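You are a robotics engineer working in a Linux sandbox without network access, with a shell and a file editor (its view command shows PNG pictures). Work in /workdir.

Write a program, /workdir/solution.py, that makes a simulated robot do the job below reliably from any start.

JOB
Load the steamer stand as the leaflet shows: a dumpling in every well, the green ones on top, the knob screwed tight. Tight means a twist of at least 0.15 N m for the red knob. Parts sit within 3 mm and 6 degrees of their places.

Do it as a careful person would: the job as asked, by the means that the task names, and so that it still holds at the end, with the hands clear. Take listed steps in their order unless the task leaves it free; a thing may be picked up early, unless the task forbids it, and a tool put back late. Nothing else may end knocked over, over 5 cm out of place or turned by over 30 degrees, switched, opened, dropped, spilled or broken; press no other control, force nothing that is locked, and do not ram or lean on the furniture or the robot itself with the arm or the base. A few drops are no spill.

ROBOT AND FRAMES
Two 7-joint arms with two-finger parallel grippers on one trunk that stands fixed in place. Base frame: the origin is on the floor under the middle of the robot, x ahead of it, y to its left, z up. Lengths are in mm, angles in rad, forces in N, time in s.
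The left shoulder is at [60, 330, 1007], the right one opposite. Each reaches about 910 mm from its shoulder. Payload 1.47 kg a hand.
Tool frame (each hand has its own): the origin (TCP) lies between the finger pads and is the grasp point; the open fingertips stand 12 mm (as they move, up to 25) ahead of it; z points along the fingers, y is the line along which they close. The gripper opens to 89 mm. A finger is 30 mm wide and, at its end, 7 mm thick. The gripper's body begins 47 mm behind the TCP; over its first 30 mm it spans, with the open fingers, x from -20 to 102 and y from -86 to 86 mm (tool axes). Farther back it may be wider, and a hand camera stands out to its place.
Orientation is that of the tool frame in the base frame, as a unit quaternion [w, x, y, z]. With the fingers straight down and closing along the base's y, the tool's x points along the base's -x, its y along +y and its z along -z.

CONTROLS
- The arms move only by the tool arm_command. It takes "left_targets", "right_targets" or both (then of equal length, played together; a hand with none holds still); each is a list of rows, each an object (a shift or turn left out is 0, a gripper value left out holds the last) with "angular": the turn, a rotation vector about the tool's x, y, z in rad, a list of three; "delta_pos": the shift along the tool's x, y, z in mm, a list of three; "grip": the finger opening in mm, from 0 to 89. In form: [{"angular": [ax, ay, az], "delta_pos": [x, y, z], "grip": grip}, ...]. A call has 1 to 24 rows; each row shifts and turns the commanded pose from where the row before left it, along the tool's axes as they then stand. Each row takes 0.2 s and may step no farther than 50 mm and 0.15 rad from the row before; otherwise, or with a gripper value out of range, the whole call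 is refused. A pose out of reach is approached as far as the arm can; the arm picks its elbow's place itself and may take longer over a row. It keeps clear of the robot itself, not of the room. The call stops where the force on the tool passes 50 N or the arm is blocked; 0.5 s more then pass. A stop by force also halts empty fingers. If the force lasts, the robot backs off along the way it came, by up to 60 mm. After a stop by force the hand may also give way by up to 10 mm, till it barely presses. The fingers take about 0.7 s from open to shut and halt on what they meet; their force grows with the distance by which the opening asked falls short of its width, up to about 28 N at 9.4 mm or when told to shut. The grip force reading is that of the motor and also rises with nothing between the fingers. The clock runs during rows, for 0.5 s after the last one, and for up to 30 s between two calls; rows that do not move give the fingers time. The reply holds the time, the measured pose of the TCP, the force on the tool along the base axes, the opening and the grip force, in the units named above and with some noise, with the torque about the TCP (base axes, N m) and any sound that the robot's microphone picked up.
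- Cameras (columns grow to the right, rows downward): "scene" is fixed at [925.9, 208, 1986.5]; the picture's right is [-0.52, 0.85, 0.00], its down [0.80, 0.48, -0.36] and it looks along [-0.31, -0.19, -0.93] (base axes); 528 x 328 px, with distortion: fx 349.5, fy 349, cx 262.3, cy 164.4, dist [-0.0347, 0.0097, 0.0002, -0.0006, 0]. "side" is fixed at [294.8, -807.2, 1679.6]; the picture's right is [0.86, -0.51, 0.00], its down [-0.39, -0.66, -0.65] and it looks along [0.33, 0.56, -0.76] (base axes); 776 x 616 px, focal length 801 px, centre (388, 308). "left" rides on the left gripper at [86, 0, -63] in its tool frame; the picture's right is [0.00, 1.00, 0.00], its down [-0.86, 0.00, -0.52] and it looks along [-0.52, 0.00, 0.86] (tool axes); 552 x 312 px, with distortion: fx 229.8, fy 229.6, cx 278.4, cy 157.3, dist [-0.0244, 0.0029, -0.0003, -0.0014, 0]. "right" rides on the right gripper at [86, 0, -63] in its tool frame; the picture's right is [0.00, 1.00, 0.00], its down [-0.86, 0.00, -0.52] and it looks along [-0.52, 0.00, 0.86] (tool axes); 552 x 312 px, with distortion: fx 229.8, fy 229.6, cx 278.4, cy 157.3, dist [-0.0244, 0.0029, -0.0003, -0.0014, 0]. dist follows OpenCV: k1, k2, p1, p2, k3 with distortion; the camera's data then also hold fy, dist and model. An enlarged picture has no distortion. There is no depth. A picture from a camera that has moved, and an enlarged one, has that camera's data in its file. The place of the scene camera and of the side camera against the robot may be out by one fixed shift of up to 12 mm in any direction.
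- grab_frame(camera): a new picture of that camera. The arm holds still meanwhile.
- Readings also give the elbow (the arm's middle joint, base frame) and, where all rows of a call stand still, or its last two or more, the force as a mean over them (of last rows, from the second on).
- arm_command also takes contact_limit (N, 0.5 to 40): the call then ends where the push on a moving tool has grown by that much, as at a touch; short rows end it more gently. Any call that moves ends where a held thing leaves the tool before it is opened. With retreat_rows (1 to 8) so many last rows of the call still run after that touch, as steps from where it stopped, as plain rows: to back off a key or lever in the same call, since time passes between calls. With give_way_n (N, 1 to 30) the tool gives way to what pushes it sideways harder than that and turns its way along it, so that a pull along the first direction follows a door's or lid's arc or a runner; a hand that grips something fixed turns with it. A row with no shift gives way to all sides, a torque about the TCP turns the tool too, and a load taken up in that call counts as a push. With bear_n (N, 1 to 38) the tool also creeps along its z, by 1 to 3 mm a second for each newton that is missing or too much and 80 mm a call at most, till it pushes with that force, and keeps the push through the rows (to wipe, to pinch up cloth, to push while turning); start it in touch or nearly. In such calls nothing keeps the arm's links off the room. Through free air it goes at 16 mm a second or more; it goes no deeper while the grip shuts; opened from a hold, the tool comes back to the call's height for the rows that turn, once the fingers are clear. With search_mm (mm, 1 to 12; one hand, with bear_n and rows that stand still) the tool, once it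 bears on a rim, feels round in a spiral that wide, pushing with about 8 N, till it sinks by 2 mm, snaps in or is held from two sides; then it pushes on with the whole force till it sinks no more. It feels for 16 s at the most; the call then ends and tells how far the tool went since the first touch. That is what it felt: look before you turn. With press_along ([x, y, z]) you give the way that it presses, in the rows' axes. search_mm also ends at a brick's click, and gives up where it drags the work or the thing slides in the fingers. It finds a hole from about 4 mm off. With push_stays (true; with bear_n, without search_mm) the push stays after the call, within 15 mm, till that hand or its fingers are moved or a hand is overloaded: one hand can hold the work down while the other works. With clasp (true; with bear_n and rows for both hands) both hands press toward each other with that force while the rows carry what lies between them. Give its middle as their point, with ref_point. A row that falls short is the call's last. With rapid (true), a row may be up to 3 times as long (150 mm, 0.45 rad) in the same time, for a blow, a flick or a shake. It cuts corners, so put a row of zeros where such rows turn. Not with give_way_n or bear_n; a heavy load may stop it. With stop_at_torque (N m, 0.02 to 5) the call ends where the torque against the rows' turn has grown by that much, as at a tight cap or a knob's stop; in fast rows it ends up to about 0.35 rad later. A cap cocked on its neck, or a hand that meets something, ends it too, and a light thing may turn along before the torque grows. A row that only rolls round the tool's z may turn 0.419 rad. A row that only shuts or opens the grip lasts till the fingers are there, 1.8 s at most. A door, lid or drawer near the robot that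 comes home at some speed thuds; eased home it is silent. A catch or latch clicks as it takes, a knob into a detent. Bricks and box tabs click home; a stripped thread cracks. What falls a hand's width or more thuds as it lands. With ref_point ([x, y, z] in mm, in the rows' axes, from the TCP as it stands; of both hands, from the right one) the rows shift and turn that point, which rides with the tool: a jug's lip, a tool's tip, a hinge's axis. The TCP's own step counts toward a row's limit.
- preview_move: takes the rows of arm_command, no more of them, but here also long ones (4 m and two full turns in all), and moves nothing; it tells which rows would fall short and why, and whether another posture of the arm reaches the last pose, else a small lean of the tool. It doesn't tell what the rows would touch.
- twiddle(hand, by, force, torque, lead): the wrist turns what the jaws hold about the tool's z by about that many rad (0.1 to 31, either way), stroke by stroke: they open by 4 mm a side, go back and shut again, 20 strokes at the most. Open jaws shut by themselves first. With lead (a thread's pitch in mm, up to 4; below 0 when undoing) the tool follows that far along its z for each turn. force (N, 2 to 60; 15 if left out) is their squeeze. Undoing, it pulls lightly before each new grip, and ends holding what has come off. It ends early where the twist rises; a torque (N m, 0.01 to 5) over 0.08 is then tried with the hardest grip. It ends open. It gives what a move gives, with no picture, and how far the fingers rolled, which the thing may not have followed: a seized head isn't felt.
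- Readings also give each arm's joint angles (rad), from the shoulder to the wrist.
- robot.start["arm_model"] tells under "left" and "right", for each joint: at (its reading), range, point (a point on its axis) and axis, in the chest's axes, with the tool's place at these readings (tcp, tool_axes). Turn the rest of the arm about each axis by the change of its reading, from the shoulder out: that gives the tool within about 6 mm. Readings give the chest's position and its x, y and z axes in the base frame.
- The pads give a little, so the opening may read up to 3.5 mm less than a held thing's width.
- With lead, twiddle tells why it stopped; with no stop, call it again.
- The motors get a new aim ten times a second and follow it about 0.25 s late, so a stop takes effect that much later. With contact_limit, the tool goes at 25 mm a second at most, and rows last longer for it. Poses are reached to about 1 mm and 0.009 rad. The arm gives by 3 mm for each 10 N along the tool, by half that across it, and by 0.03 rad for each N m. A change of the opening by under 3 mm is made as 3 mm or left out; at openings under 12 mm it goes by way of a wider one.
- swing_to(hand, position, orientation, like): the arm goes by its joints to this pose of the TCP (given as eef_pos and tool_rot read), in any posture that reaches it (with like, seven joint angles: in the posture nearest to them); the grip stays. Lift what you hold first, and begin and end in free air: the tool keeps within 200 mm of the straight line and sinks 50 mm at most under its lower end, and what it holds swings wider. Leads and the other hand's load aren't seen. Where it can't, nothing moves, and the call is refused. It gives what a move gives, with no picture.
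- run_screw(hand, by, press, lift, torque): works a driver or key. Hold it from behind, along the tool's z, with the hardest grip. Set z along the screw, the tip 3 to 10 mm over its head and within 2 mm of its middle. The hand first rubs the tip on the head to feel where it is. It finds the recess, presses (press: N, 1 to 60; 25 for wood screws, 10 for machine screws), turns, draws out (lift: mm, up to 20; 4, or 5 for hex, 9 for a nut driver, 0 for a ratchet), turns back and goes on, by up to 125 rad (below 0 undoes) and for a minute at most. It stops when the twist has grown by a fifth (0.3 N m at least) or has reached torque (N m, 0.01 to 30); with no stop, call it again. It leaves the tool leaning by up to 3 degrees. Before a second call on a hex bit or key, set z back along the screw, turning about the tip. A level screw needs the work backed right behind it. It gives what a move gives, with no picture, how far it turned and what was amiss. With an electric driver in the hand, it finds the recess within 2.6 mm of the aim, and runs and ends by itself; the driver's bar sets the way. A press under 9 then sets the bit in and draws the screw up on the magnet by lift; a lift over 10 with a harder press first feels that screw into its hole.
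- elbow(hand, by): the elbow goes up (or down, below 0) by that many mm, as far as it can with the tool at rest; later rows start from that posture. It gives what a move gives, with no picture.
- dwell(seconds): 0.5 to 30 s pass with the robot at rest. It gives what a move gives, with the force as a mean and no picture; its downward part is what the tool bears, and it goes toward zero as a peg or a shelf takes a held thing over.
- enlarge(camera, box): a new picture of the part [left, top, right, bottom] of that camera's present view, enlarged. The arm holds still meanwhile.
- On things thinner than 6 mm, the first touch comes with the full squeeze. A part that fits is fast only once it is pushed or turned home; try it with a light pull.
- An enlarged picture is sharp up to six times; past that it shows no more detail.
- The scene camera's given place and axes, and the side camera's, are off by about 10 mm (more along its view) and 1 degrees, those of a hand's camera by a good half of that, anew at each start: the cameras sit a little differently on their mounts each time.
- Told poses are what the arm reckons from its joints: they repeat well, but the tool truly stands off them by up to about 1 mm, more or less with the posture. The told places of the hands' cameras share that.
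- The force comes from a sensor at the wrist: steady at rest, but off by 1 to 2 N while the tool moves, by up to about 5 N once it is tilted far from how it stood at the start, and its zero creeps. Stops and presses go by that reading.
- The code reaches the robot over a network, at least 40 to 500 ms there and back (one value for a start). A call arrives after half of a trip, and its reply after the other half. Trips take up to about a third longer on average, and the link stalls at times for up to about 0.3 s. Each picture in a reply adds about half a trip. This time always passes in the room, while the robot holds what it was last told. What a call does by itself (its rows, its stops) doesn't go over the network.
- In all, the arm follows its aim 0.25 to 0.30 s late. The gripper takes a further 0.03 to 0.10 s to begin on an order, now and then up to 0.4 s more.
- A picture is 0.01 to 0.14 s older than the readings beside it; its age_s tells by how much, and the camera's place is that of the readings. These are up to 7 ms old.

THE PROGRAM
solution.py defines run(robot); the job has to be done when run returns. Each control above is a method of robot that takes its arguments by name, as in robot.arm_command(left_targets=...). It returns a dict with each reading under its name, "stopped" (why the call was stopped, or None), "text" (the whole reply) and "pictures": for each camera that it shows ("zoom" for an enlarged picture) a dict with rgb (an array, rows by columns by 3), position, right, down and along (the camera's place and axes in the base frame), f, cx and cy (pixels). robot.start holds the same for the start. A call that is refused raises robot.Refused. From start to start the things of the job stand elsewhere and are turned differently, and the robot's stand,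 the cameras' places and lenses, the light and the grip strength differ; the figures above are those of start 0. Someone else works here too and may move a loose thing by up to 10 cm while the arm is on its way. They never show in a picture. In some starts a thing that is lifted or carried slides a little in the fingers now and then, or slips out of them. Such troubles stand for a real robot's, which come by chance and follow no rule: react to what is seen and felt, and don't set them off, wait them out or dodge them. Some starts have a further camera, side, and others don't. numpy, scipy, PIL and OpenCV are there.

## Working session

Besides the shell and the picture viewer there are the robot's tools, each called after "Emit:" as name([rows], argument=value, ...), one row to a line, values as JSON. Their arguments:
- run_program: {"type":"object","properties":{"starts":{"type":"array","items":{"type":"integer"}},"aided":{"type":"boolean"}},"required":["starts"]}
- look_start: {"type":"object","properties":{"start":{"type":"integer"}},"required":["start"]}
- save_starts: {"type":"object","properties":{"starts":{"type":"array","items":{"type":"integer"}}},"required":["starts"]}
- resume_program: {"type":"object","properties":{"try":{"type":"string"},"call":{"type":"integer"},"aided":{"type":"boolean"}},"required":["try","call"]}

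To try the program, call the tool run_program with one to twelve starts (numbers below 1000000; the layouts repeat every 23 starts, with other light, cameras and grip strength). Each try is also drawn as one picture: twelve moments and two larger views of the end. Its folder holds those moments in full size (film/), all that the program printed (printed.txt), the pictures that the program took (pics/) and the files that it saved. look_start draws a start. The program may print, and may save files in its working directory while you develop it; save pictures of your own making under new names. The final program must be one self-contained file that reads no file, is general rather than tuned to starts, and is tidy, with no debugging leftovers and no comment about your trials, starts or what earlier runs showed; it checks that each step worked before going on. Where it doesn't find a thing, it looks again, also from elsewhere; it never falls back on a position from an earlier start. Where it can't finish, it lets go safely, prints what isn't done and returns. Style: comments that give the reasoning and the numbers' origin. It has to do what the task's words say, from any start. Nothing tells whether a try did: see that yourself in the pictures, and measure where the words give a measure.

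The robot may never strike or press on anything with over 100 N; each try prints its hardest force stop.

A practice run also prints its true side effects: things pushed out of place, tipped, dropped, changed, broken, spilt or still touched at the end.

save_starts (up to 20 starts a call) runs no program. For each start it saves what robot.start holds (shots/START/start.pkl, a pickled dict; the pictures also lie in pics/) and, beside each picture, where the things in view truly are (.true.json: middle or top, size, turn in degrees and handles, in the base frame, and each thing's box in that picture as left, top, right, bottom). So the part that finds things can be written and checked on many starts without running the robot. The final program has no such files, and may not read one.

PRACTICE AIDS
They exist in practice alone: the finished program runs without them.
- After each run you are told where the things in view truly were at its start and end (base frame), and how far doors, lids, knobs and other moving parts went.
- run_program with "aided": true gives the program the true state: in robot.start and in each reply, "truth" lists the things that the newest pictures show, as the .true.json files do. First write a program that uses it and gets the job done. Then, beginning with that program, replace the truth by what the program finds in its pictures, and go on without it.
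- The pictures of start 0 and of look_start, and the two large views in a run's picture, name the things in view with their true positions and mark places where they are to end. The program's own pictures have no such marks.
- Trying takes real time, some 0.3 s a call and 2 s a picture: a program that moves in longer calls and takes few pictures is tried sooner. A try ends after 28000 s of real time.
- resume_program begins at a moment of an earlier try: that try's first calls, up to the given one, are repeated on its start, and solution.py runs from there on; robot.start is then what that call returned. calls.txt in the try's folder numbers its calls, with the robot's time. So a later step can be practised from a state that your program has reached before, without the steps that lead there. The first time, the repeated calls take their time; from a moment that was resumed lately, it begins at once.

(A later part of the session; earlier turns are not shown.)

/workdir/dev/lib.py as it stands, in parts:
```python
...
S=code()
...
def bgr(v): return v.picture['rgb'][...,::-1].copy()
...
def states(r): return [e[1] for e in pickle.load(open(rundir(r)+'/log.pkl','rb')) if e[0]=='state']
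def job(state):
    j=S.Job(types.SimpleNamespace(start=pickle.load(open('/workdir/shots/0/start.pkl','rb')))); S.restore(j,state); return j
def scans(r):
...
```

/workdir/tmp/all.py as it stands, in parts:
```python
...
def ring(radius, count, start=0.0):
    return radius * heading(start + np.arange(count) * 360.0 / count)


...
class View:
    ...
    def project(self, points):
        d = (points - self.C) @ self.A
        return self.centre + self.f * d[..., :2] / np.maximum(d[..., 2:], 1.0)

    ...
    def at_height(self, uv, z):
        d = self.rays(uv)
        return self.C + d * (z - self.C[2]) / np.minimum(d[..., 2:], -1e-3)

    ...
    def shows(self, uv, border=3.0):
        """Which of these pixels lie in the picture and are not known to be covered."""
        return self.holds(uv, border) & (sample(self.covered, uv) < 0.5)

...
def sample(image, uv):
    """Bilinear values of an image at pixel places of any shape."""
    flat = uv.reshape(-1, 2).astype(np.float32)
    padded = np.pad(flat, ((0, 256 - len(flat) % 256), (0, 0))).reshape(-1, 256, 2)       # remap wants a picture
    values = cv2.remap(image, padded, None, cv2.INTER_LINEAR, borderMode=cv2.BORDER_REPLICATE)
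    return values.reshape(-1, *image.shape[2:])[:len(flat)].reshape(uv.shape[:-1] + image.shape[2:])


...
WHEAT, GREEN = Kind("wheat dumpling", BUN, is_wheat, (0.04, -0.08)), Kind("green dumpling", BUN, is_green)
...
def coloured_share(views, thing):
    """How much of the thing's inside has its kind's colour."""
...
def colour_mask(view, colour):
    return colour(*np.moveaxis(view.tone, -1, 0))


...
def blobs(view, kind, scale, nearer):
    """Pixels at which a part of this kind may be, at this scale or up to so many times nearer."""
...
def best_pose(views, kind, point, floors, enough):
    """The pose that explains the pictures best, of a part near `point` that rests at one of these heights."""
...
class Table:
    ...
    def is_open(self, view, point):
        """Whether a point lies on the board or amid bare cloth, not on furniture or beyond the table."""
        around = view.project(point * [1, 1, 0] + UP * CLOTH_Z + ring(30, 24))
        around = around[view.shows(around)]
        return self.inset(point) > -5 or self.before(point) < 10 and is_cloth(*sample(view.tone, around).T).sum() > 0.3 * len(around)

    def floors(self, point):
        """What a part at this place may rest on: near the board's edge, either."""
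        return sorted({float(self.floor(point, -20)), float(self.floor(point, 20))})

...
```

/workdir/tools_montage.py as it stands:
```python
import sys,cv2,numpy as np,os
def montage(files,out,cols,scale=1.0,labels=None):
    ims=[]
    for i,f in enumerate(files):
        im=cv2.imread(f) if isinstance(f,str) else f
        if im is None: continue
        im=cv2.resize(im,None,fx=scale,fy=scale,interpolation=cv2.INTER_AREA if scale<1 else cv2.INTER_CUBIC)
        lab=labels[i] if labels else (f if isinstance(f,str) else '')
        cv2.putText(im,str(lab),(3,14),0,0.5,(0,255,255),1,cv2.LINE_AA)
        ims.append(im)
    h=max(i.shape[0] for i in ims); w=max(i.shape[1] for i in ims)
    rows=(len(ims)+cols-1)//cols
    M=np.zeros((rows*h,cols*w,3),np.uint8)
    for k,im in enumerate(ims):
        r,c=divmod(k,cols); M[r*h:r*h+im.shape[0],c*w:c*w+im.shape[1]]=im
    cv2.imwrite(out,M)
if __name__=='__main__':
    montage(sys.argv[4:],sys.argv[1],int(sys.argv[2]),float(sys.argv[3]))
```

```bash
cd /workdir && cat src/e_scene.py; cat dev/lib.py; df -h /workdir | tail -1; free -m
```

```text
# ----------------------------------------------------------------------------------------------
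# What lies where
# ----------------------------------------------------------------------------------------------
SMALL = (WHEAT, GREEN, SHORT, LONG, KNOB)


def colour_mask(view, colour):
    return colour(*np.moveaxis(view.tone, -1, 0))


def thick_spots(mask, least, apart):
    """Pixel places (column, row) and radii of the largest circles that fit a mask, `apart` from each other."""
    depth = cv2.distanceTransform(np.pad(mask, 1).astype(np.uint8), cv2.DIST_L2, 5)[1:-1, 1:-1]
    spots = []
    while depth.max() >= least:
        _, radius, _, place = cv2.minMaxLoc(depth)
        spots.append((np.array(place, float), radius))
        cv2.circle(depth, place, round(max(apart, 1.4 * radius)), 0, -1)
    return spots


def blobs(view, kind, scale, nearer):
    """Pixels at which a part of this kind may be, at this scale or up to so many times nearer."""
    mask = colour_mask(view, kind.colour) & (view.covered < 0.5)
    if kind is WHEAT:
        mask &= view.contrast < 0.10 + 0.15 / scale
    mask = cv2.morphologyEx(mask.astype(np.uint8), cv2.MORPH_OPEN, disc(scale))
    # Highlights and bores leave holes.
    mask = ndimage.binary_fill_holes(cv2.morphologyEx(mask, cv2.MORPH_CLOSE, disc((0 if kind is WHEAT else 3) * scale)))
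    if kind in (WHEAT, GREEN):
        return [uv for uv, radius in thick_spots(mask, 9 * scale, 26 * scale) if radius < 24 * scale * nearer]
    count, _, stats, centres = cv2.connectedComponentsWithStats(mask.astype(np.uint8))
    return [centres[i] for i in range(1, count) if 130 < stats[i, 4] / scale ** 2 < 1600 * nearer ** 2]


def best_pose(views, kind, point, floors, enough):
    """The pose that explains the pictures best, of a part near `point` that rests at one of these heights."""
    def each(thing, slack):      # views from different postures disagree by a millimetre, so each may shift it
        fits = [fit_outline([view], thing, slack, (2, 1.2)) for view in views]
        return replace(thing, match=np.mean([fit.match for fit in fits]))

    def resting(frame, floor):
        guess = Thing(kind, point * [1, 1, 0], frame)
        return replace(guess, centre=guess.centre + UP * (floor - guess.bottom()))

    upright = max((each(fit_outline(views, resting(np.eye(3), floor), (10, 10, 0.1, 0.1), (9, 6, 4, 2)), (1, 1, 0.3, 0.1))
                   for floor in floors), key=lambda fit: fit.match)
    upright.frame = np.eye(3)
    if upright.match > enough:
        return upright
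    starts = ([(90, yaw) for yaw in range(0, 180, 45)] if kind in (SHORT, LONG) else
              [(90, yaw) for yaw in range(0, 360, 45)] + [(180, 0)] if kind is KNOB else
              [(tilt, yaw) for tilt in (30, 71, 159) for yaw in range(0, 360, 90)])
    fits = [fit_outline(views, resting(turn(heading(yaw), tilt), min(floors)), (10, 10, 3, 30), (9, 6, 4, 2, 1.2))
            for tilt, yaw in starts]
    fits = [each(fit_outline(views, fit, (10, 10, 3, 30), (2, 1.2)), (1, 1, 1, 0.1))
            for fit in sorted(fits, key=lambda fit: -fit.match)[:4]]
    best = max(fits, key=lambda fit: fit.match)
    if len(views) > 1: dbg('     poses', round(upright.match, 2), [(round(float(f.match), 2), round(tilt_of(f.axis)), round(bearing(f.axis)), round(float(f.bottom()), 1)) for f in fits])  #DBG
    return best if best.match > upright.match + 0.05 and tilt_of(best.axis) > 10 else upright


def dumpling_pose(views, guess):
    """A dumpling's pose from its silhouettes, and by how much that matches better than any quite other one."""
    rises = np.linspace(1, -1, 3000)       # axes 4 degrees apart on a golden spiral, the first upright
    axes = heading(137.508 * np.arange(len(rises))) * np.sqrt(1 - rises ** 2)[:, None] + np.outer(rises, UP)
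    sightings = []
    for view in views:
        sight = unit(guess.centre - view.C)
        near = fit_outline([view], guess, (10, 10, 0.5, 0.1), (12, 8, 4), axes=swing(sight))
        near.centre = weigh_axes(view, near.centre, guess.axis[None])[1][0]
        matches, centres = weigh_axes(view, near.centre, axes)
        if matches.max() > 0.6 and coloured_share([view], near) > 0.25:
            sightings.append((matches, centres, np.eye(3) - np.outer(sight, sight)))
    if not sightings:
        return replace(guess, match=0.0), 0.0
    matches = np.mean([matches for matches, _, _ in sightings], 0)
    # Other things being equal, it lies on one of the three sides that bear it on level ground.
    marks = matches + 0.05 * np.exp(-np.square((tilt_of(axes)[:, None] - [0, 71, 159]) / 8)).max(1)
    best = 0 if marks[0] > marks.max() - 0.03 or tilt_of(axes[marks.argmax()]) < 12 else marks.argmax()
    centre = np.linalg.solve(sum(across for _, _, across in sightings) + 0.02 * np.eye(3),
                             sum(across @ centres[best] for _, centres, across in sightings) + 0.02 * guess.centre)
    fit = replace(guess, centre=centre, frame=swing(axes[best]), match=matches[best])
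    return fit, (marks[best] - marks[axes @ axes[best] < 0.8].max()) * (len(sightings) > 1)


class Table:
    """The board's outline and the furniture round it, worked out from views from above."""

    HALF = np.array([124.0, 500.0])      # half the board's size
    CELL = 2.5
    GRID = np.stack(np.meshgrid(np.arange(300, 1000, CELL), np.arange(-850, 850, CELL), indexing="ij"), -1)

    def chart(self, views, colour, z):
        """For each cell of the plane at this height, the share of the views that show this colour there."""
        points = np.dstack([self.GRID, np.full(self.GRID.shape[:2], z)])
        votes, seen = np.zeros((2, *points.shape[:2]))
        for view in views:
            uv = view.project(points)
            shown = view.shows(uv)
            seen += shown
            votes += shown * sample(colour_mask(view, colour).astype(np.float32), uv)
        return votes / np.maximum(seen, 1)

    def discs(self, views, kind, floor, hints=()):
        """Steel discs of this kind's size that rest at this height, each with the views that show it.

        A loaded plate shows little steel, so the places in `hints` are tried in any case."""
        steel = (self.chart(views, is_steel, floor + kind.height) > 0.4).astype(np.uint8)
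        steel = ndimage.binary_fill_holes(cv2.morphologyEx(steel, cv2.MORPH_CLOSE, disc(2)))
        found = []
        spots = thick_spots(steel, 40 / self.CELL, 100 / self.CELL)
        for place in [self.GRID[int(row), int(column)] for (column, row), _ in spots] + list(hints):
            guess = standing(kind, place, floor)
            near = [view for view in views if view.holds(view.project(guess.centre), -30)]
            found.append((fit_outline(near, guess, (30, 30, 0.3, 2), (20, 14, 8, 4, 2), 1.5), near))
        return sorted(found, key=lambda pair: -pair[0].match)

    def find_plates(self, views):
        """The plates that lie on the table: discs with vents."""
        plates = [max((fit_vents(near, replace(rim, frame=rim.frame @ turn(UP, yaw)), (10, 10, 4, 6, 20))
                       for yaw in range(0, 90, 15)), key=lambda fit: fit.match)
                  for rim, near in self.discs(views, PLATE, BOARD_Z)]
        return [replace(plate, sure=True) for plate in plates if plate.match >= 14 and plate.centre[2] < BOARD_Z + 25]

    def find_board(self, views):
        """The board is wood with cloth beyond its far edge and its ends.  (The floor before it looks like wood.)"""
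        evidence = (self.chart(views, is_wood, BOARD_Z) - self.chart(views, is_cloth, BOARD_Z)).astype(np.float32)
        offsets = np.moveaxis(np.mgrid[-80:81, -220:221], 0, -1) * self.CELL
        best = -np.inf
        for angle in np.arange(-5, 5.1, 0.5):
            axes = turn(UP, angle)[:2, :2]
            across, along = np.moveaxis(offsets @ axes, -1, 0)
            inside = np.minimum(self.HALF[0] - across, self.HALF[1] - abs(along))
            template = (np.clip(inside / 2, -1, 1) * (abs(inside) < 25) + 0.1 * (inside > 25)) * (across > -self.HALF[0])
            _, score, _, (column, row) = cv2.minMaxLoc(cv2.filter2D(evidence, -1, template, borderType=cv2.BORDER_CONSTANT))
            if score > best:
                best, self.middle, self.axes = score, self.GRID[row, column], axes

    def inset(self, points):
        """How far points lie inside the board's outline; below 0 if outside."""
        return np.minimum(*np.moveaxis(self.HALF - abs((points[..., :2] - self.middle) @ self.axes), -1, 0))

    def before(self, points):
        """How far points lie before the board's near edge, where the table ends too."""
        return -self.HALF[0] - (points[..., :2] - self.middle) @ self.axes[:, 0]

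    def floor(self, points, margin=0.0):
        return np.where(self.inset(points) > -margin, BOARD_Z, CLOTH_Z)

    def is_open(self, view, point):
        """Whether a point lies on the board or amid bare cloth, not on furniture or beyond the table."""
        around = view.project(point * [1, 1, 0] + UP * CLOTH_Z + ring(30, 24))
        around = around[view.shows(around)]
        return self.inset(point) > -5 or self.before(point) < 10 and is_cloth(*sample(view.tone, around).T).sum() > 0.3 * len(around)

    def floors(self, point):
        """What a part at this place may rest on: near the board's edge, either."""
        return sorted({float(self.floor(point, -20)), float(self.floor(point, 20))})

    def find_parts(self, views, tier=None):
        """The small parts on the board, on the cloth and on the stand's top plate, the surest first."""
        sightings = []
        for view in views:
            scale = float(view.scale(view.at_height(view.centre, BOARD_Z + 10)))
            for kind in SMALL:
                for uv in blobs(view, kind, scale, 1.6 if tier else 1.0):
                    floors = self.floors(view.at_height(uv, BOARD_Z + 12))
                    if tier:
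                        off = [np.linalg.norm((view.at_height(uv, z) - tier.centre)[:2])
                               for z in np.linspace(tier.centre[2] + 10, BOARD_Z + 50, 4)]
                        if off[0] < PLATE.radius - 8:
                            floors = [tier.place(WELLS[0])[2]]
                        elif min(off) < PLATE.radius - 8:      # a glimpse of a lower tier
                            continue
                    point = view.at_height(uv, floors[-1] + kind.height * (0.5 if kind in (WHEAT, GREEN) else 0.7))
                    if view.holds(uv, 11 * scale) and (floors[0] > BOARD_Z or self.is_open(view, point)):
                        thing = best_pose([view], kind, point, floors, 0.72)
                        share = coloured_share([view], thing)
                        LOG.append(('cand', kind.name, thing.centre, thing.axis, thing.match, share, view.n))  #DBG
                        if thing.match > 0.55 and share > 0.45:
                            sightings.append(thing)
        found = []
        for thing in sorted(sightings, key=lambda thing: -thing.match):
            if all(np.linalg.norm((thing.centre - other.centre)[:2]) > 18 for other in found):
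                same = [s for s in sightings if s.kind is thing.kind and np.linalg.norm(s.centre - thing.centre) < 16]
                chances = sum(view.holds(view.project(thing.centre), 20 * view.scale(thing.centre)) for view in views)
                found.append(replace(thing, match=thing.match - 0.12 * max(chances - len(same), 0)))
        return sorted(found, key=lambda thing: -thing.match)

    def ceiling(self, points):
        """Views from above say little of heights, so these are bounded by what was measured of the furniture:
        the cup and the rolling board are low, the bowls behind them 115 mm high, the leaflet leans back by 30 degrees."""
        across, along = np.moveaxis((points[..., :2] - self.middle) @ self.axes, -1, 0)
        beyond = across - self.HALF[0] - 36
        return CLOTH_Z + np.maximum(np.where((beyond > 0) & (along > -330), 126, 48), 1.75 * beyond)

    def find_furniture(self, views, things):
        """Points on all beside the board that no line of sight to bare cloth, or to a part, has cleared."""
        masks = []
        for view in views:
            scale = float(view.scale(view.at_height(view.centre, BOARD_Z)))
            pixels = np.dstack(np.meshgrid(*map(np.arange, view.size)))
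            other = (~colour_mask(view, is_cloth) & (self.inset(view.at_height(pixels, BOARD_Z)) < -5)).astype(np.uint8)
            for thing in things:
                cv2.fillConvexPoly(other, cv2.convexHull(view.project(thing.place(thing.kind.shell * 1.1)).astype(np.int32)), 0)
            other = cv2.morphologyEx(other, cv2.MORPH_OPEN, disc(5 * scale))       # shadows leave slivers only
            count, labels, stats, _ = cv2.connectedComponentsWithStats(other)
            white = np.bincount(labels.ravel(), (colour_mask(view, is_steel) | colour_mask(view, is_wheat)).ravel())
            flour = (stats[:, 4] < 2500 * scale ** 2) & (white > 0.6 * stats[:, 4])
            other[flour[labels]] = 0
            masks.append(cv2.morphologyEx(other, cv2.MORPH_CLOSE, disc(4 * scale)))
        points = []
        for step, low, high in (4, 0, 48), (10, 40, 250):       # finely where the fingers go
            cells = np.moveaxis(np.mgrid[350:1050:step, -800:800:step, low + step / 2:high:step], 0, -1) + UP * CLOTH_Z
            solid = (self.inset(cells) < -6) & (self.before(cells) < 0) & (cells[..., 2] < self.ceiling(cells))
            for view, mask in zip(views, masks):
                uv = view.project(cells[solid])
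                solid[solid.copy()] = ~view.shows(uv) | (sample(mask, uv) > 0)
            points.append(cells[solid & ~ndimage.binary_erosion(solid, border_value=1)])
        edge = np.concatenate([np.linspace(a, b, 200) for a, b in zip([(-1, -1), (-1, 1), (1, 1), (1, -1)],
                                                                     [(-1, 1), (1, 1), (1, -1), (-1, -1)])])
        self.furniture = np.concatenate(points)
        self.rim = np.c_[self.middle + (edge * self.HALF) @ self.axes.T, np.full(len(edge), BOARD_Z - 3)]


def measure_tint(camera, views):
    """The board is by far the commonest brown in view; its tone tells a camera's cast and exposure."""
    tones = np.concatenate([view.raw_tone[::4, ::4].reshape(-1, 3) for view in views])
    brown = tones[(tones[:, 0] > 0.17) & (tones[:, 0] < 0.55) & (tones[:, 1] < -0.1)]
    camera.tint = np.median(brown, 0)
    for view in views:
        view.__dict__.pop("tone", None)


import sys,glob,json,pickle,types,os
sys.path.insert(0,'/workdir')
from tools_montage import montage
import numpy as np, cv2
def code():
    m=types.ModuleType('sol'); sys.modules['sol']=m
    src=''.join(open(f).read() for f in sorted(glob.glob('/workdir/src/*.py')))
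    open('/workdir/tmp/all.py','w').write(src)
    exec(compile(src,'/workdir/tmp/all.py','exec'),m.__dict__); return m
S=code()
def rundir(r):
    return r if os.path.isdir(r) else sorted(glob.glob(f'/workdir/runs/{r}*'))[0]
def load(r,only=None):
    "views of a run"
    d=rundir(r); L=pickle.load(open(d+'/log.pkl','rb')); files=sorted(glob.glob(d+'/pics/*_zoom.png'),key=lambda f:int(os.path.basename(f).split('_')[0])); V=[]
    for n,(e,f) in enumerate(zip([e[1] for e in L if e[0]=='pic'],files)):
        if only is not None and n not in only: V.append(None); continue
        pic=json.load(open(f[:-3]+'json')); pic['rgb']=cv2.imread(f)[...,::-1].copy()
        cam=types.SimpleNamespace(told_place=e['told'],place=e['place'],axes=e['axes'],tint=e.get('tint',np.array([.3,-.3,4.4])),pad_give=1.5)
        v=S.View(pic,cam,e['gap']); v.meta=e; v.n=n; V.append(v)
    for e in L:
        if e[0]=='cover' and e[1]<len(V) and V[e[1]] is not None: V[e[1]].covered=cv2.imdecode(e[2],0).astype(np.float32)
    return V,L
def bgr(v): return v.picture['rgb'][...,::-1].copy()
def truth(start):
    T={}
    for f in glob.glob(f'/workdir/shots/{start%23}/pics/*.true.json'):
        for t in json.load(open(f))['things']: T[t['name'],tuple(t['centre'])]=t
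    return list(T.values())

def draw(im,v,thing,col=(0,255,255),k=1):
    P,uv,n=S.outline(v,thing)
    for p in uv: cv2.circle(im,tuple((((p+.5)*k-.5)*16).round().astype(int)),10,col,-1,cv2.LINE_AA,4)
    a=(v.project(np.array([thing.centre,thing.centre+thing.axis*15]))*k).astype(int); cv2.line(im,tuple(a[0]),tuple(a[1]),col,1,cv2.LINE_AA)
    return im
RUNS=['014_start1','014_start4','014_start8','014_start10','015_start25','015_start28','015_start32','015_start41','015_start42','015_start44']
def survey(r):
    V,L=load('runs/'+r); V=[v for v in V if v.meta['by'].endswith('/run')]
    for h in('left','right'):
        W=[v for v in V if v.meta['hand']==h]; cam=W[0].camera
        for v in W: v.camera=cam
        S.measure_tint(cam,[v for v in W if v.C[0]>500])
    return V

def states(r): return [e[1] for e in pickle.load(open(rundir(r)+'/log.pkl','rb')) if e[0]=='state']
def job(state):
    j=S.Job(types.SimpleNamespace(start=pickle.load(open('/workdir/shots/0/start.pkl','rb')))); S.restore(j,state); return j
def scans(r):
    "list of (zoom views, wide views) for each survey of a job run"
    L=pickle.load(open(rundir(r)+'/log.pkl','rb')); P=[e[1] for e in L if e[0]=='pic']
    idx=[i for i,e in enumerate(P) if e['by'].split('/')[-1] in('scan','get_bearings')]
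    V,_=load(r,set(idx)); out=[]
    for i in idx:
        if not out or i-last>5: out.append(([],[]))
        last=i; out[-1][int(V[i].f<300)].append(V[i])
    for Z,W in out:
        for h in('left','right'):
            A=[v for v in Z+W if v.meta['hand']==h]
            if not A: continue
            for v in A: v.camera=A[-1].camera
            S.measure_tint(A[-1].camera,[v for v in A if v.C[0]>500 and v.f>300])
    return out
KINDS={k.name:k for k in (*S.SMALL,S.PLATE,S.FOOT,S.ROD)}
def mkview(pic,e):
    cam=types.SimpleNamespace(told_place=e['told'],place=e['place'],axes=e['axes'],tint=e.get('tint'))
    v=S.View(pic,cam,e['gap']); v.meta=e; return v
def crop(v,centre,r=27,size=260,things=(),pts=None):
    "upright crop round a point"
    c=v.project(centre); k=size/(2*r*float(v.scale(centre)))
    M=np.array([[-k,0,size/2+k*c[0]],[0,-k,size/2+k*c[1]]])
    im=cv2.warpAffine(bgr(v),M,(size,size),flags=cv2.INTER_CUBIC)
    for t,col in things:
        for p in S.outline(v,t)[1]: cv2.circle(im,tuple(((M@np.r_[p,1])*16).round().astype(int)),12,col,-1,cv2.LINE_AA,4)
    for P,col in pts or []:
        for p in P: cv2.circle(im,tuple(((M@np.r_[p,1])*16).round().astype(int)),14,col,-1,cv2.LINE_AA,4)
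    return im
/dev/vda        252G  3.4G   78G   5% /
               total        used        free      shared  buff/cache   available
Mem:            3984         364        3426          13         433        3620
Swap:              0           0           0
```

```bash
cd /workdir && grep -n -v settle runs/034_start21/dbg.txt | tail -62 | cut -c1-260; ls runs/034_start21/pics | tail -3; ls runs/034_start21/film; cat dev/fits.py
```

```text
219:  held [ 0.45 69.41 29.62] moved [ 0.38 -1.35  6.54] turn [ 5.59  0.07 -0.03] 24 6.0 <[-0.06  0.54  0.77] 6 -180.0>
221:  held [ 0.35 69.12 29.92] moved [-0.1 -0.3  0.3] turn [ 0.24  0.01 -0.  ] 24 6.0 <[-0.08  0.66  0.18] 0 -180.0>
222:  enter [0. 0.] True [  0.52  -0.48 -10.38] [ 0.   0.4 -1.2]
223:   !! left stopped in row 5 (left hand): the force on the tool changed by as much as was asked; the commanded pose now li [] [607.6  40.8 949.3] [-0.4  0.9 -1.1]
224:  down [0.22 0.12 2.52] [-0.4 -0.9 -0.6]
225:  seated [ 0.17 -0.    1.31] 18 tilt 0.2 yaw 45.1 <[0.71 0.1  0.81] 0 180.0>
226:15 green dumpling left [ 549. -283.  784.] tilt 0 pitch -20 [ 0.   0.  24.4] ('final', np.float64(912.5), 0) mark -2.3 clock 1335.7 plan 1.6
227:  hover [-0.46 -1.02  0.  ] 0.82 <[-0.09 -0.04  0.5 ] 0 -64.0>
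229:  grip 34.8 2.6 err [-0.54  0.21 -0.33]
230:  held [ 2.88  0.05 19.48] moved [ 0.78  0.05 -0.54] turn [ 0.03 -1.65  0.01] 0.97 34.8 <[-0.05 -0.32  0.67] 0 -44.0>
231:  well [709.67  11.26 897.93] [-0.5  -0.49] 10
233:  lowered [-0.32  0.08  1.98] [0.1 0.5 0.6]
234:  placed [-0.51  0.24  0.  ] 0.79 <[ 0.16 -0.5  -0.57] 0 -44.0>
235:     lead 0.0 0 0 0.9
236:     lead 0.21 0 0 0.89
237:  inspect green dumpling [ 655.21 -216.64  783.5 ] tilt 0 0 match 0.89 0.97 
238:16 green dumpling right [ 655. -217.  784.] tilt 0 pitch -20 [ 0.   0.  24.4] ('final', np.float64(912.5), 0) mark -3.0 clock 1394.3 plan 15.4
239:  hover [0.02 0.18 0.  ] 0.74 
241:  grip 34.8 1.3 err [-0.36  0.89 -0.33]
242:  held [ 1.35  0.15 19.12] moved [ 0.3   0.15 -0.54] turn [-0.92 -2.53 -0.34] 0.98 34.8 <[ -1.41   0.69 116.53] 0 148.0>
243:  well [709.48  71.57 898.  ] [-0.58 -0.99] 6
245:  lowered [-0.5   0.64  1.29] [-0.4  0.2  0.1]
246:  placed [-0.41  0.54  0.  ] 0.85 <[-0.93  0.11 45.5 ] 0 148.0>
247:     lead 0.0 0 0 0.93
248:     lead 0.3 0 0 0.87
249:  inspect green dumpling [ 675.83 -387.02  783.5 ] tilt 0 0 match 0.87 0.98 
250:17 green dumpling right [ 676. -387.  784.] tilt 0 pitch -10 [-5.   0.  24.4] ('final', np.float64(912.5), 0) mark -1.2 clock 1450.3 plan 14.5
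251:  hover [-0.01  0.25  0.  ] 0.84 
253:  grip 34.8 2.1 err [ 0.2   0.17 -0.2 ]
254:  held [-5.1   0.02 21.28] moved [-0.57  0.02  1.58] turn [-0.07 -0.11 -0.01] 0.64 34.8 <[ -0.36   1.01 114.45] 0 -56.0>
255:  well [648.84  11.45 898.34] [-0.52 -0.18] 12
257:  lowered [0.76 0.78 0.65] [-0.4 -0.1 -0.1]
258:  placed [0.54 0.94 0.  ] 0.77 <[ 0.38  2.39 45.84] 0 -56.0>
259:     lead 0.0 0 0 0.81
260:     lead 0.22 0 0 0.79
261:  inspect green dumpling [ 741.62 -394.2   783.5 ] tilt 0 0 match 0.79 0.96 
262:18 green dumpling right [ 742. -394.  784.] tilt 0 pitch 0 [ 0.   0.  24.4] ('final', np.float64(915.5), 10) mark -3.3 clock 1507.2 plan 13.6
263:  hover [0.43 0.92 0.  ] 0.77 
265:  grip 34.8 4.3 err [-0.35  0.08  0.3 ]
266:   !! right stopped in row 6 (right hand): the held thing left the tool; the commanded pose is now the measured one [] [ 701.9 -239.6  873.2] [-0.4 -0.5  0.1]
267:  held [-6.84  0.02 14.56] moved [-7.05  0.02 -5.65] turn [-0.68 -1.03  0.  ] 0.13 33.5 
268:!!! Step 18: a part slipped out of the fingers.
269:survey [680.17  41.94 775.  ] 20 [('wheat', [0.23]), ('green', [0.84]), ('short', [0.91]), ('long ', []), ('knob', [1.0]), ('plate', [])]
270:     lead 0.0 158 128 0.75
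271:     lead 0.22 156 120 0.75
272:  inspect green dumpling [ 845.34 -239.51  773.54] tilt 156 120 match 0.75 0.96 
273:18 green dumpling right [ 845. -240.  774.] tilt 156 pitch -120 [ 0.   0.  20.4] ('aside', array([585., -70., 789.]), 71) mark -10.3 clock 1647.3 plan 18.2
274:  hover [-0.49  1.12  0.  ] 0.74 
276:  grip 35.2 2.2 err [-0.69  1.05 -0.2 ]
277:   !! right stopped in row 6 (right hand): the held thing left the tool; the commanded pose is now the measured one [] [ 804.9 -208.   843.2] [-0.3  0.3  0.4]
278:  held [ 6.49 -0.06 25.93] moved [ 5.87 -0.06  3.99] turn [ 0.27 -0.45 -0.46] 0.27 34.1 
279:!!! Step 18: a part slipped out of the fingers.
280:survey [679.94  41.74 775.  ] 26 [('wheat', [0.45, 0.43]), ('green', []), ('short', [0.91, 0.39, 0.32]), ('long ', []), ('knob', [1.0]), ('plate', [])]
281:!!! Step 18: no green dumpling is to be seen.
282:survey [679.95  41.63 775.  ] 26 [('wheat', [0.56, 0.43]), ('green', []), ('short', [0.91]), ('long ', []), ('knob', [1.0]), ('plate', [])]
283:!!! Step 18: no green dumpling is to be seen.
284:survey [679.99  41.94 775.  ] 26 [('wheat', [0.56]), ('green', []), ('short', [0.91]), ('long ', []), ('knob', [1.0]), ('plate', [])]
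285:!!! Step 18: no green dumpling is to be seen.
286:survey [680.09  41.65 775.  ] 26 [('wheat', [0.45]), ('green', []), ('short', [0.91]), ('long ', []), ('knob', [1.0]), ('plate', [])]
287:!!! Step 18: no green dumpling is to be seen.
288:survey [680.14  41.72 775.  ] 26 [('wheat', [0.58, 0.2]), ('green', []), ('short', [0.91, 0.38]), ('long ', []), ('knob', [1.0]), ('plate', [])]
289:!!! Step 18: no green dumpling is to be seen.
991_zoom.png
995_zoom.json
995_zoom.png
00_0s.png
01_54s.png
02_115s.png
03_205s.png
04_319s.png
05_502s.png
06_763s.png
07_940s.png
08_1157s.png
09_1432s.png
10_1854s.png
11_2250s.png
"usage: fits.py run what [from] [count] : draws logged fits"
from lib import *
r=sys.argv[1]; what=sys.argv[2].split(','); a=int(sys.argv[3]) if len(sys.argv)>3 else 0; n=int(sys.argv[4]) if len(sys.argv)>4 else 12
K={k.name:k for k in (*S.SMALL,S.PLATE,S.FOOT,S.ROD)}
L=pickle.load(open(rundir(r)+'/log.pkl','rb')); F=[e for e in L if e[0]=='fit' and (e[1] in what or 'all' in what)][a:][:n]
V,_=load(r,{i for e in F for i in e[2]}); ims=[]; lab=[]
for e in F:
    t=S.Thing(K[e[3]['kind']],e[3]['centre'],e[3]['frame'])
    for i in e[2]:
        v=V[i]; im=draw(bgr(v),v,t)
        if t.kind is S.PLATE:
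            for p in v.project(t.place(S.VENTS.reshape(-1,3))): cv2.circle(im,tuple((p*16).round().astype(int)),16,(0,0,255),-1,cv2.LINE_AA,4)
        im=cv2.resize(im,(400,228),interpolation=cv2.INTER_AREA)
        ims.append(im); lab.append(f"{i} {e[1]} {e[3]['match']:.2f}")
montage(ims,'tmp/m1.png',4,1,lab)
```

```bash
cd /workdir && cat > dev/t1.py <<'E'
from lib import *
sc=scans('034_start21'); print([(len(a),len(b)) for a,b in sc])
Z,W=sc[-1]
ims=[];lab=[]
for v in Z+W:
    if v.C[1]<0 and v.C[0]>600:
        ims.append(cv2.resize(bgr(v),(600,340),interpolation=cv2.INTER_AREA)); lab.append(str(v.C.round()))
montage(ims,'tmp/m1.png',3,1,lab)
E
python3 dev/t1.py
```

```text
[(20, 8), (20, 6), (150, 36)]
```

View /workdir/tmp/m1.png

```text
read_image /workdir/tmp/m1.png failed: ret.returncode=1, ret.stderr=b'convert: the picture is 1800x6800 pixels; each side may be at most 4096\n'
```

```bash
cd /workdir && sed -i 's/for v in Z+W:/for v in Z[:26]+W[:6]:/' dev/t1.py && python3 dev/t1.py
```

```text
[(20, 8), (20, 6), (150, 36)]
```

View /workdir/tmp/m1.png

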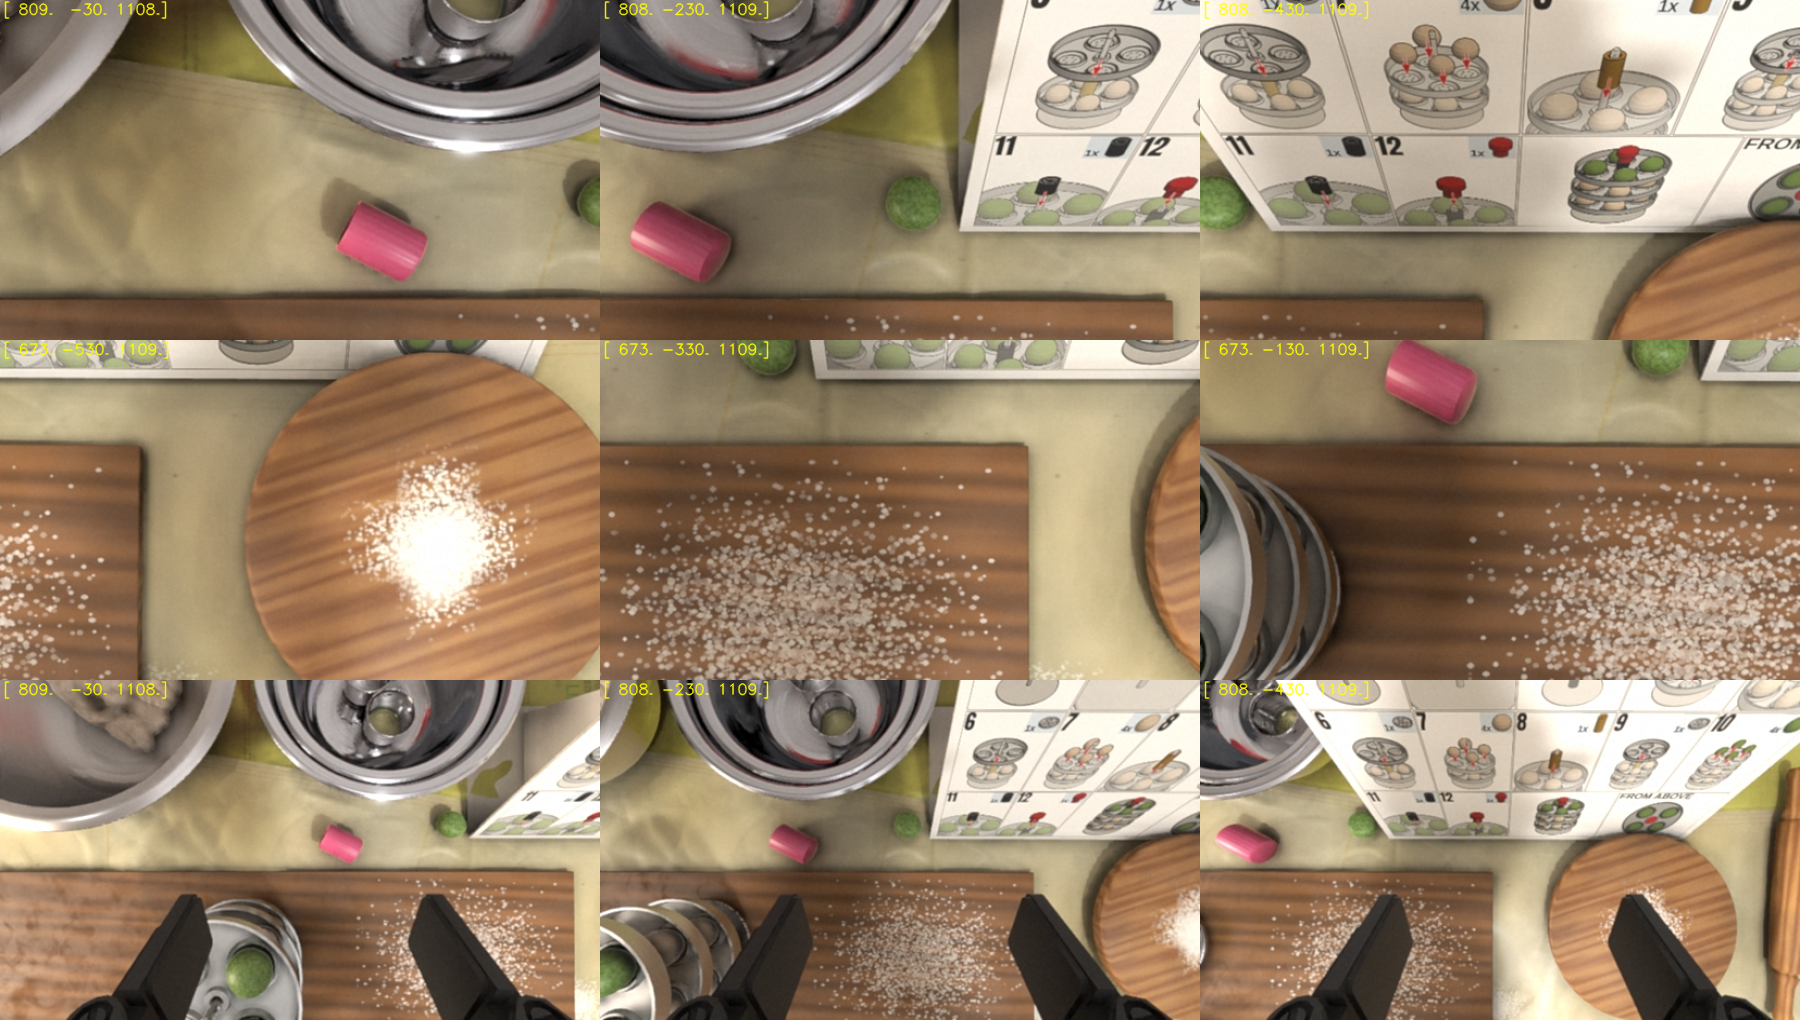

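```bash
cd /workdir && cat > dev/t2.py <<'E'
from lib import *
r='034_start21'
sc=scans(r); Z,W=sc[-1]
j=job(states(r)[-1])
ims=[]
for v in Z[:26]:
    if v.C[1]<0 and v.C[0]>700:
        scale=float(v.scale(v.at_height(v.centre,779)))
        for uv in S.blobs(v,S.GREEN,scale,1.6):
            p=v.at_height(uv,773)
            t=S.best_pose([v],S.GREEN,p,j.table.floors(p),.72)
            around=v.project(p*[1,1,0]+S.UP*759+S.ring(30,24)); around=around[v.shows(around)]
            print(v.C.round(),p.round(),j.table.is_open(v,p),round(t.match,2),round(S.coloured_share([v],t),2), S.sample(v.tone,around).mean(0))
        im=bgr(v); im[S.colour_mask(v,S.is_cloth)]//=2; im[S.colour_mask(v,S.GREEN.colour)]=(255,0,0); ims.append(cv2.resize(im,(500,283)))
montage(ims,'tmp/m1.png',3,1)
E
python3 dev/t2.py; grep -n -A4 "^def is_" src/*.py | cut -c1-200
```

```text
[ 808. -230. 1109.] [ 847. -240.  773.] True 0.8 1.0 [-0.22  0.08  0.15]
[ 808. -430. 1109.] [ 846. -241.  773.] True 0.72 0.99 [-0.25  0.16  0.53]
src/d_shapes.py:5:def is_wheat(a, b, l):
src/d_shapes.py-6-    return (a > -0.27) & (a < -0.09) & (a + b > -0.10) & (a + b < 0.08) & (l > -0.7)
src/d_shapes.py-7-
src/d_shapes.py-8-
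src/d_shapes.py:9:def is_green(a, b, l):
src/d_shapes.py-10-    return (a < -0.33) & (a + b < -0.40)
src/d_shapes.py-11-
src/d_shapes.py-12-
src/d_shapes.py:13:def is_brass(a, b, l):
src/d_shapes.py-14-    return (b < -0.42) & (a > -0.22) & (a < 0.45)
src/d_shapes.py-15-
src/d_shapes.py-16-
src/d_shapes.py:17:def is_black(a, b, l):
src/d_shapes.py-18-    return (l < -0.05) & (b > 0.19) & (a < -0.12) & (a + b > -0.03) | (l < -1.2) & (a + b > -0.2) & (a < 0.3)
src/d_shapes.py-19-
src/d_shapes.py-20-
src/d_shapes.py:21:def is_red(a, b, l):
src/d_shapes.py-22-    return (a > 0.40) & (b < 0.30 + 0.15 * a)
src/d_shapes.py-23-
src/d_shapes.py-24-
src/d_shapes.py:25:def is_steel(a, b, l):
src/d_shapes.py-26-    return (a < -0.13) & (b > 0.15) & (a + b > -0.07) & (l > -0.2)
src/d_shapes.py-27-
src/d_shapes.py-28-
src/d_shapes.py:29:def is_cloth(a, b, l):
src/d_shapes.py-30-    return (a < -0.10) & (a > -0.40) & (a + b < -0.06)
src/d_shapes.py-31-
src/d_shapes.py-32-
src/d_shapes.py:33:def is_wood(a, b, l):
src/d_shapes.py-34-    return (a > -0.13) & (a < 0.22) & (abs(b) < 0.30)
src/d_shapes.py-35-
src/d_shapes.py-36-
src/d_shapes.py-37-def lathe(profile, spacing=6.0):
```

View /workdir/tmp/m1.png

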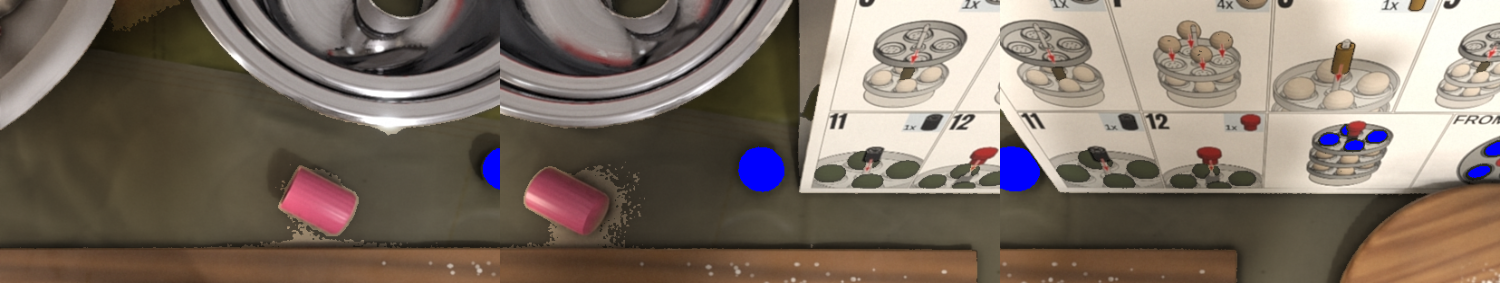

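```bash
cd /workdir && sed -i 's/for v in Z\[:26\]+W\[:6\]:/for v in Z[20:46]+W[6:12]:/; s/v.C\[1\]<0 and v.C\[0\]>600/v.C[1]<250/; s/(600,340)/(480,272)/; s/,3,1,lab/,4,1,lab/' dev/t1.py && python3 dev/t1.py
```

```text
[(20, 8), (20, 6), (150, 36)]
```

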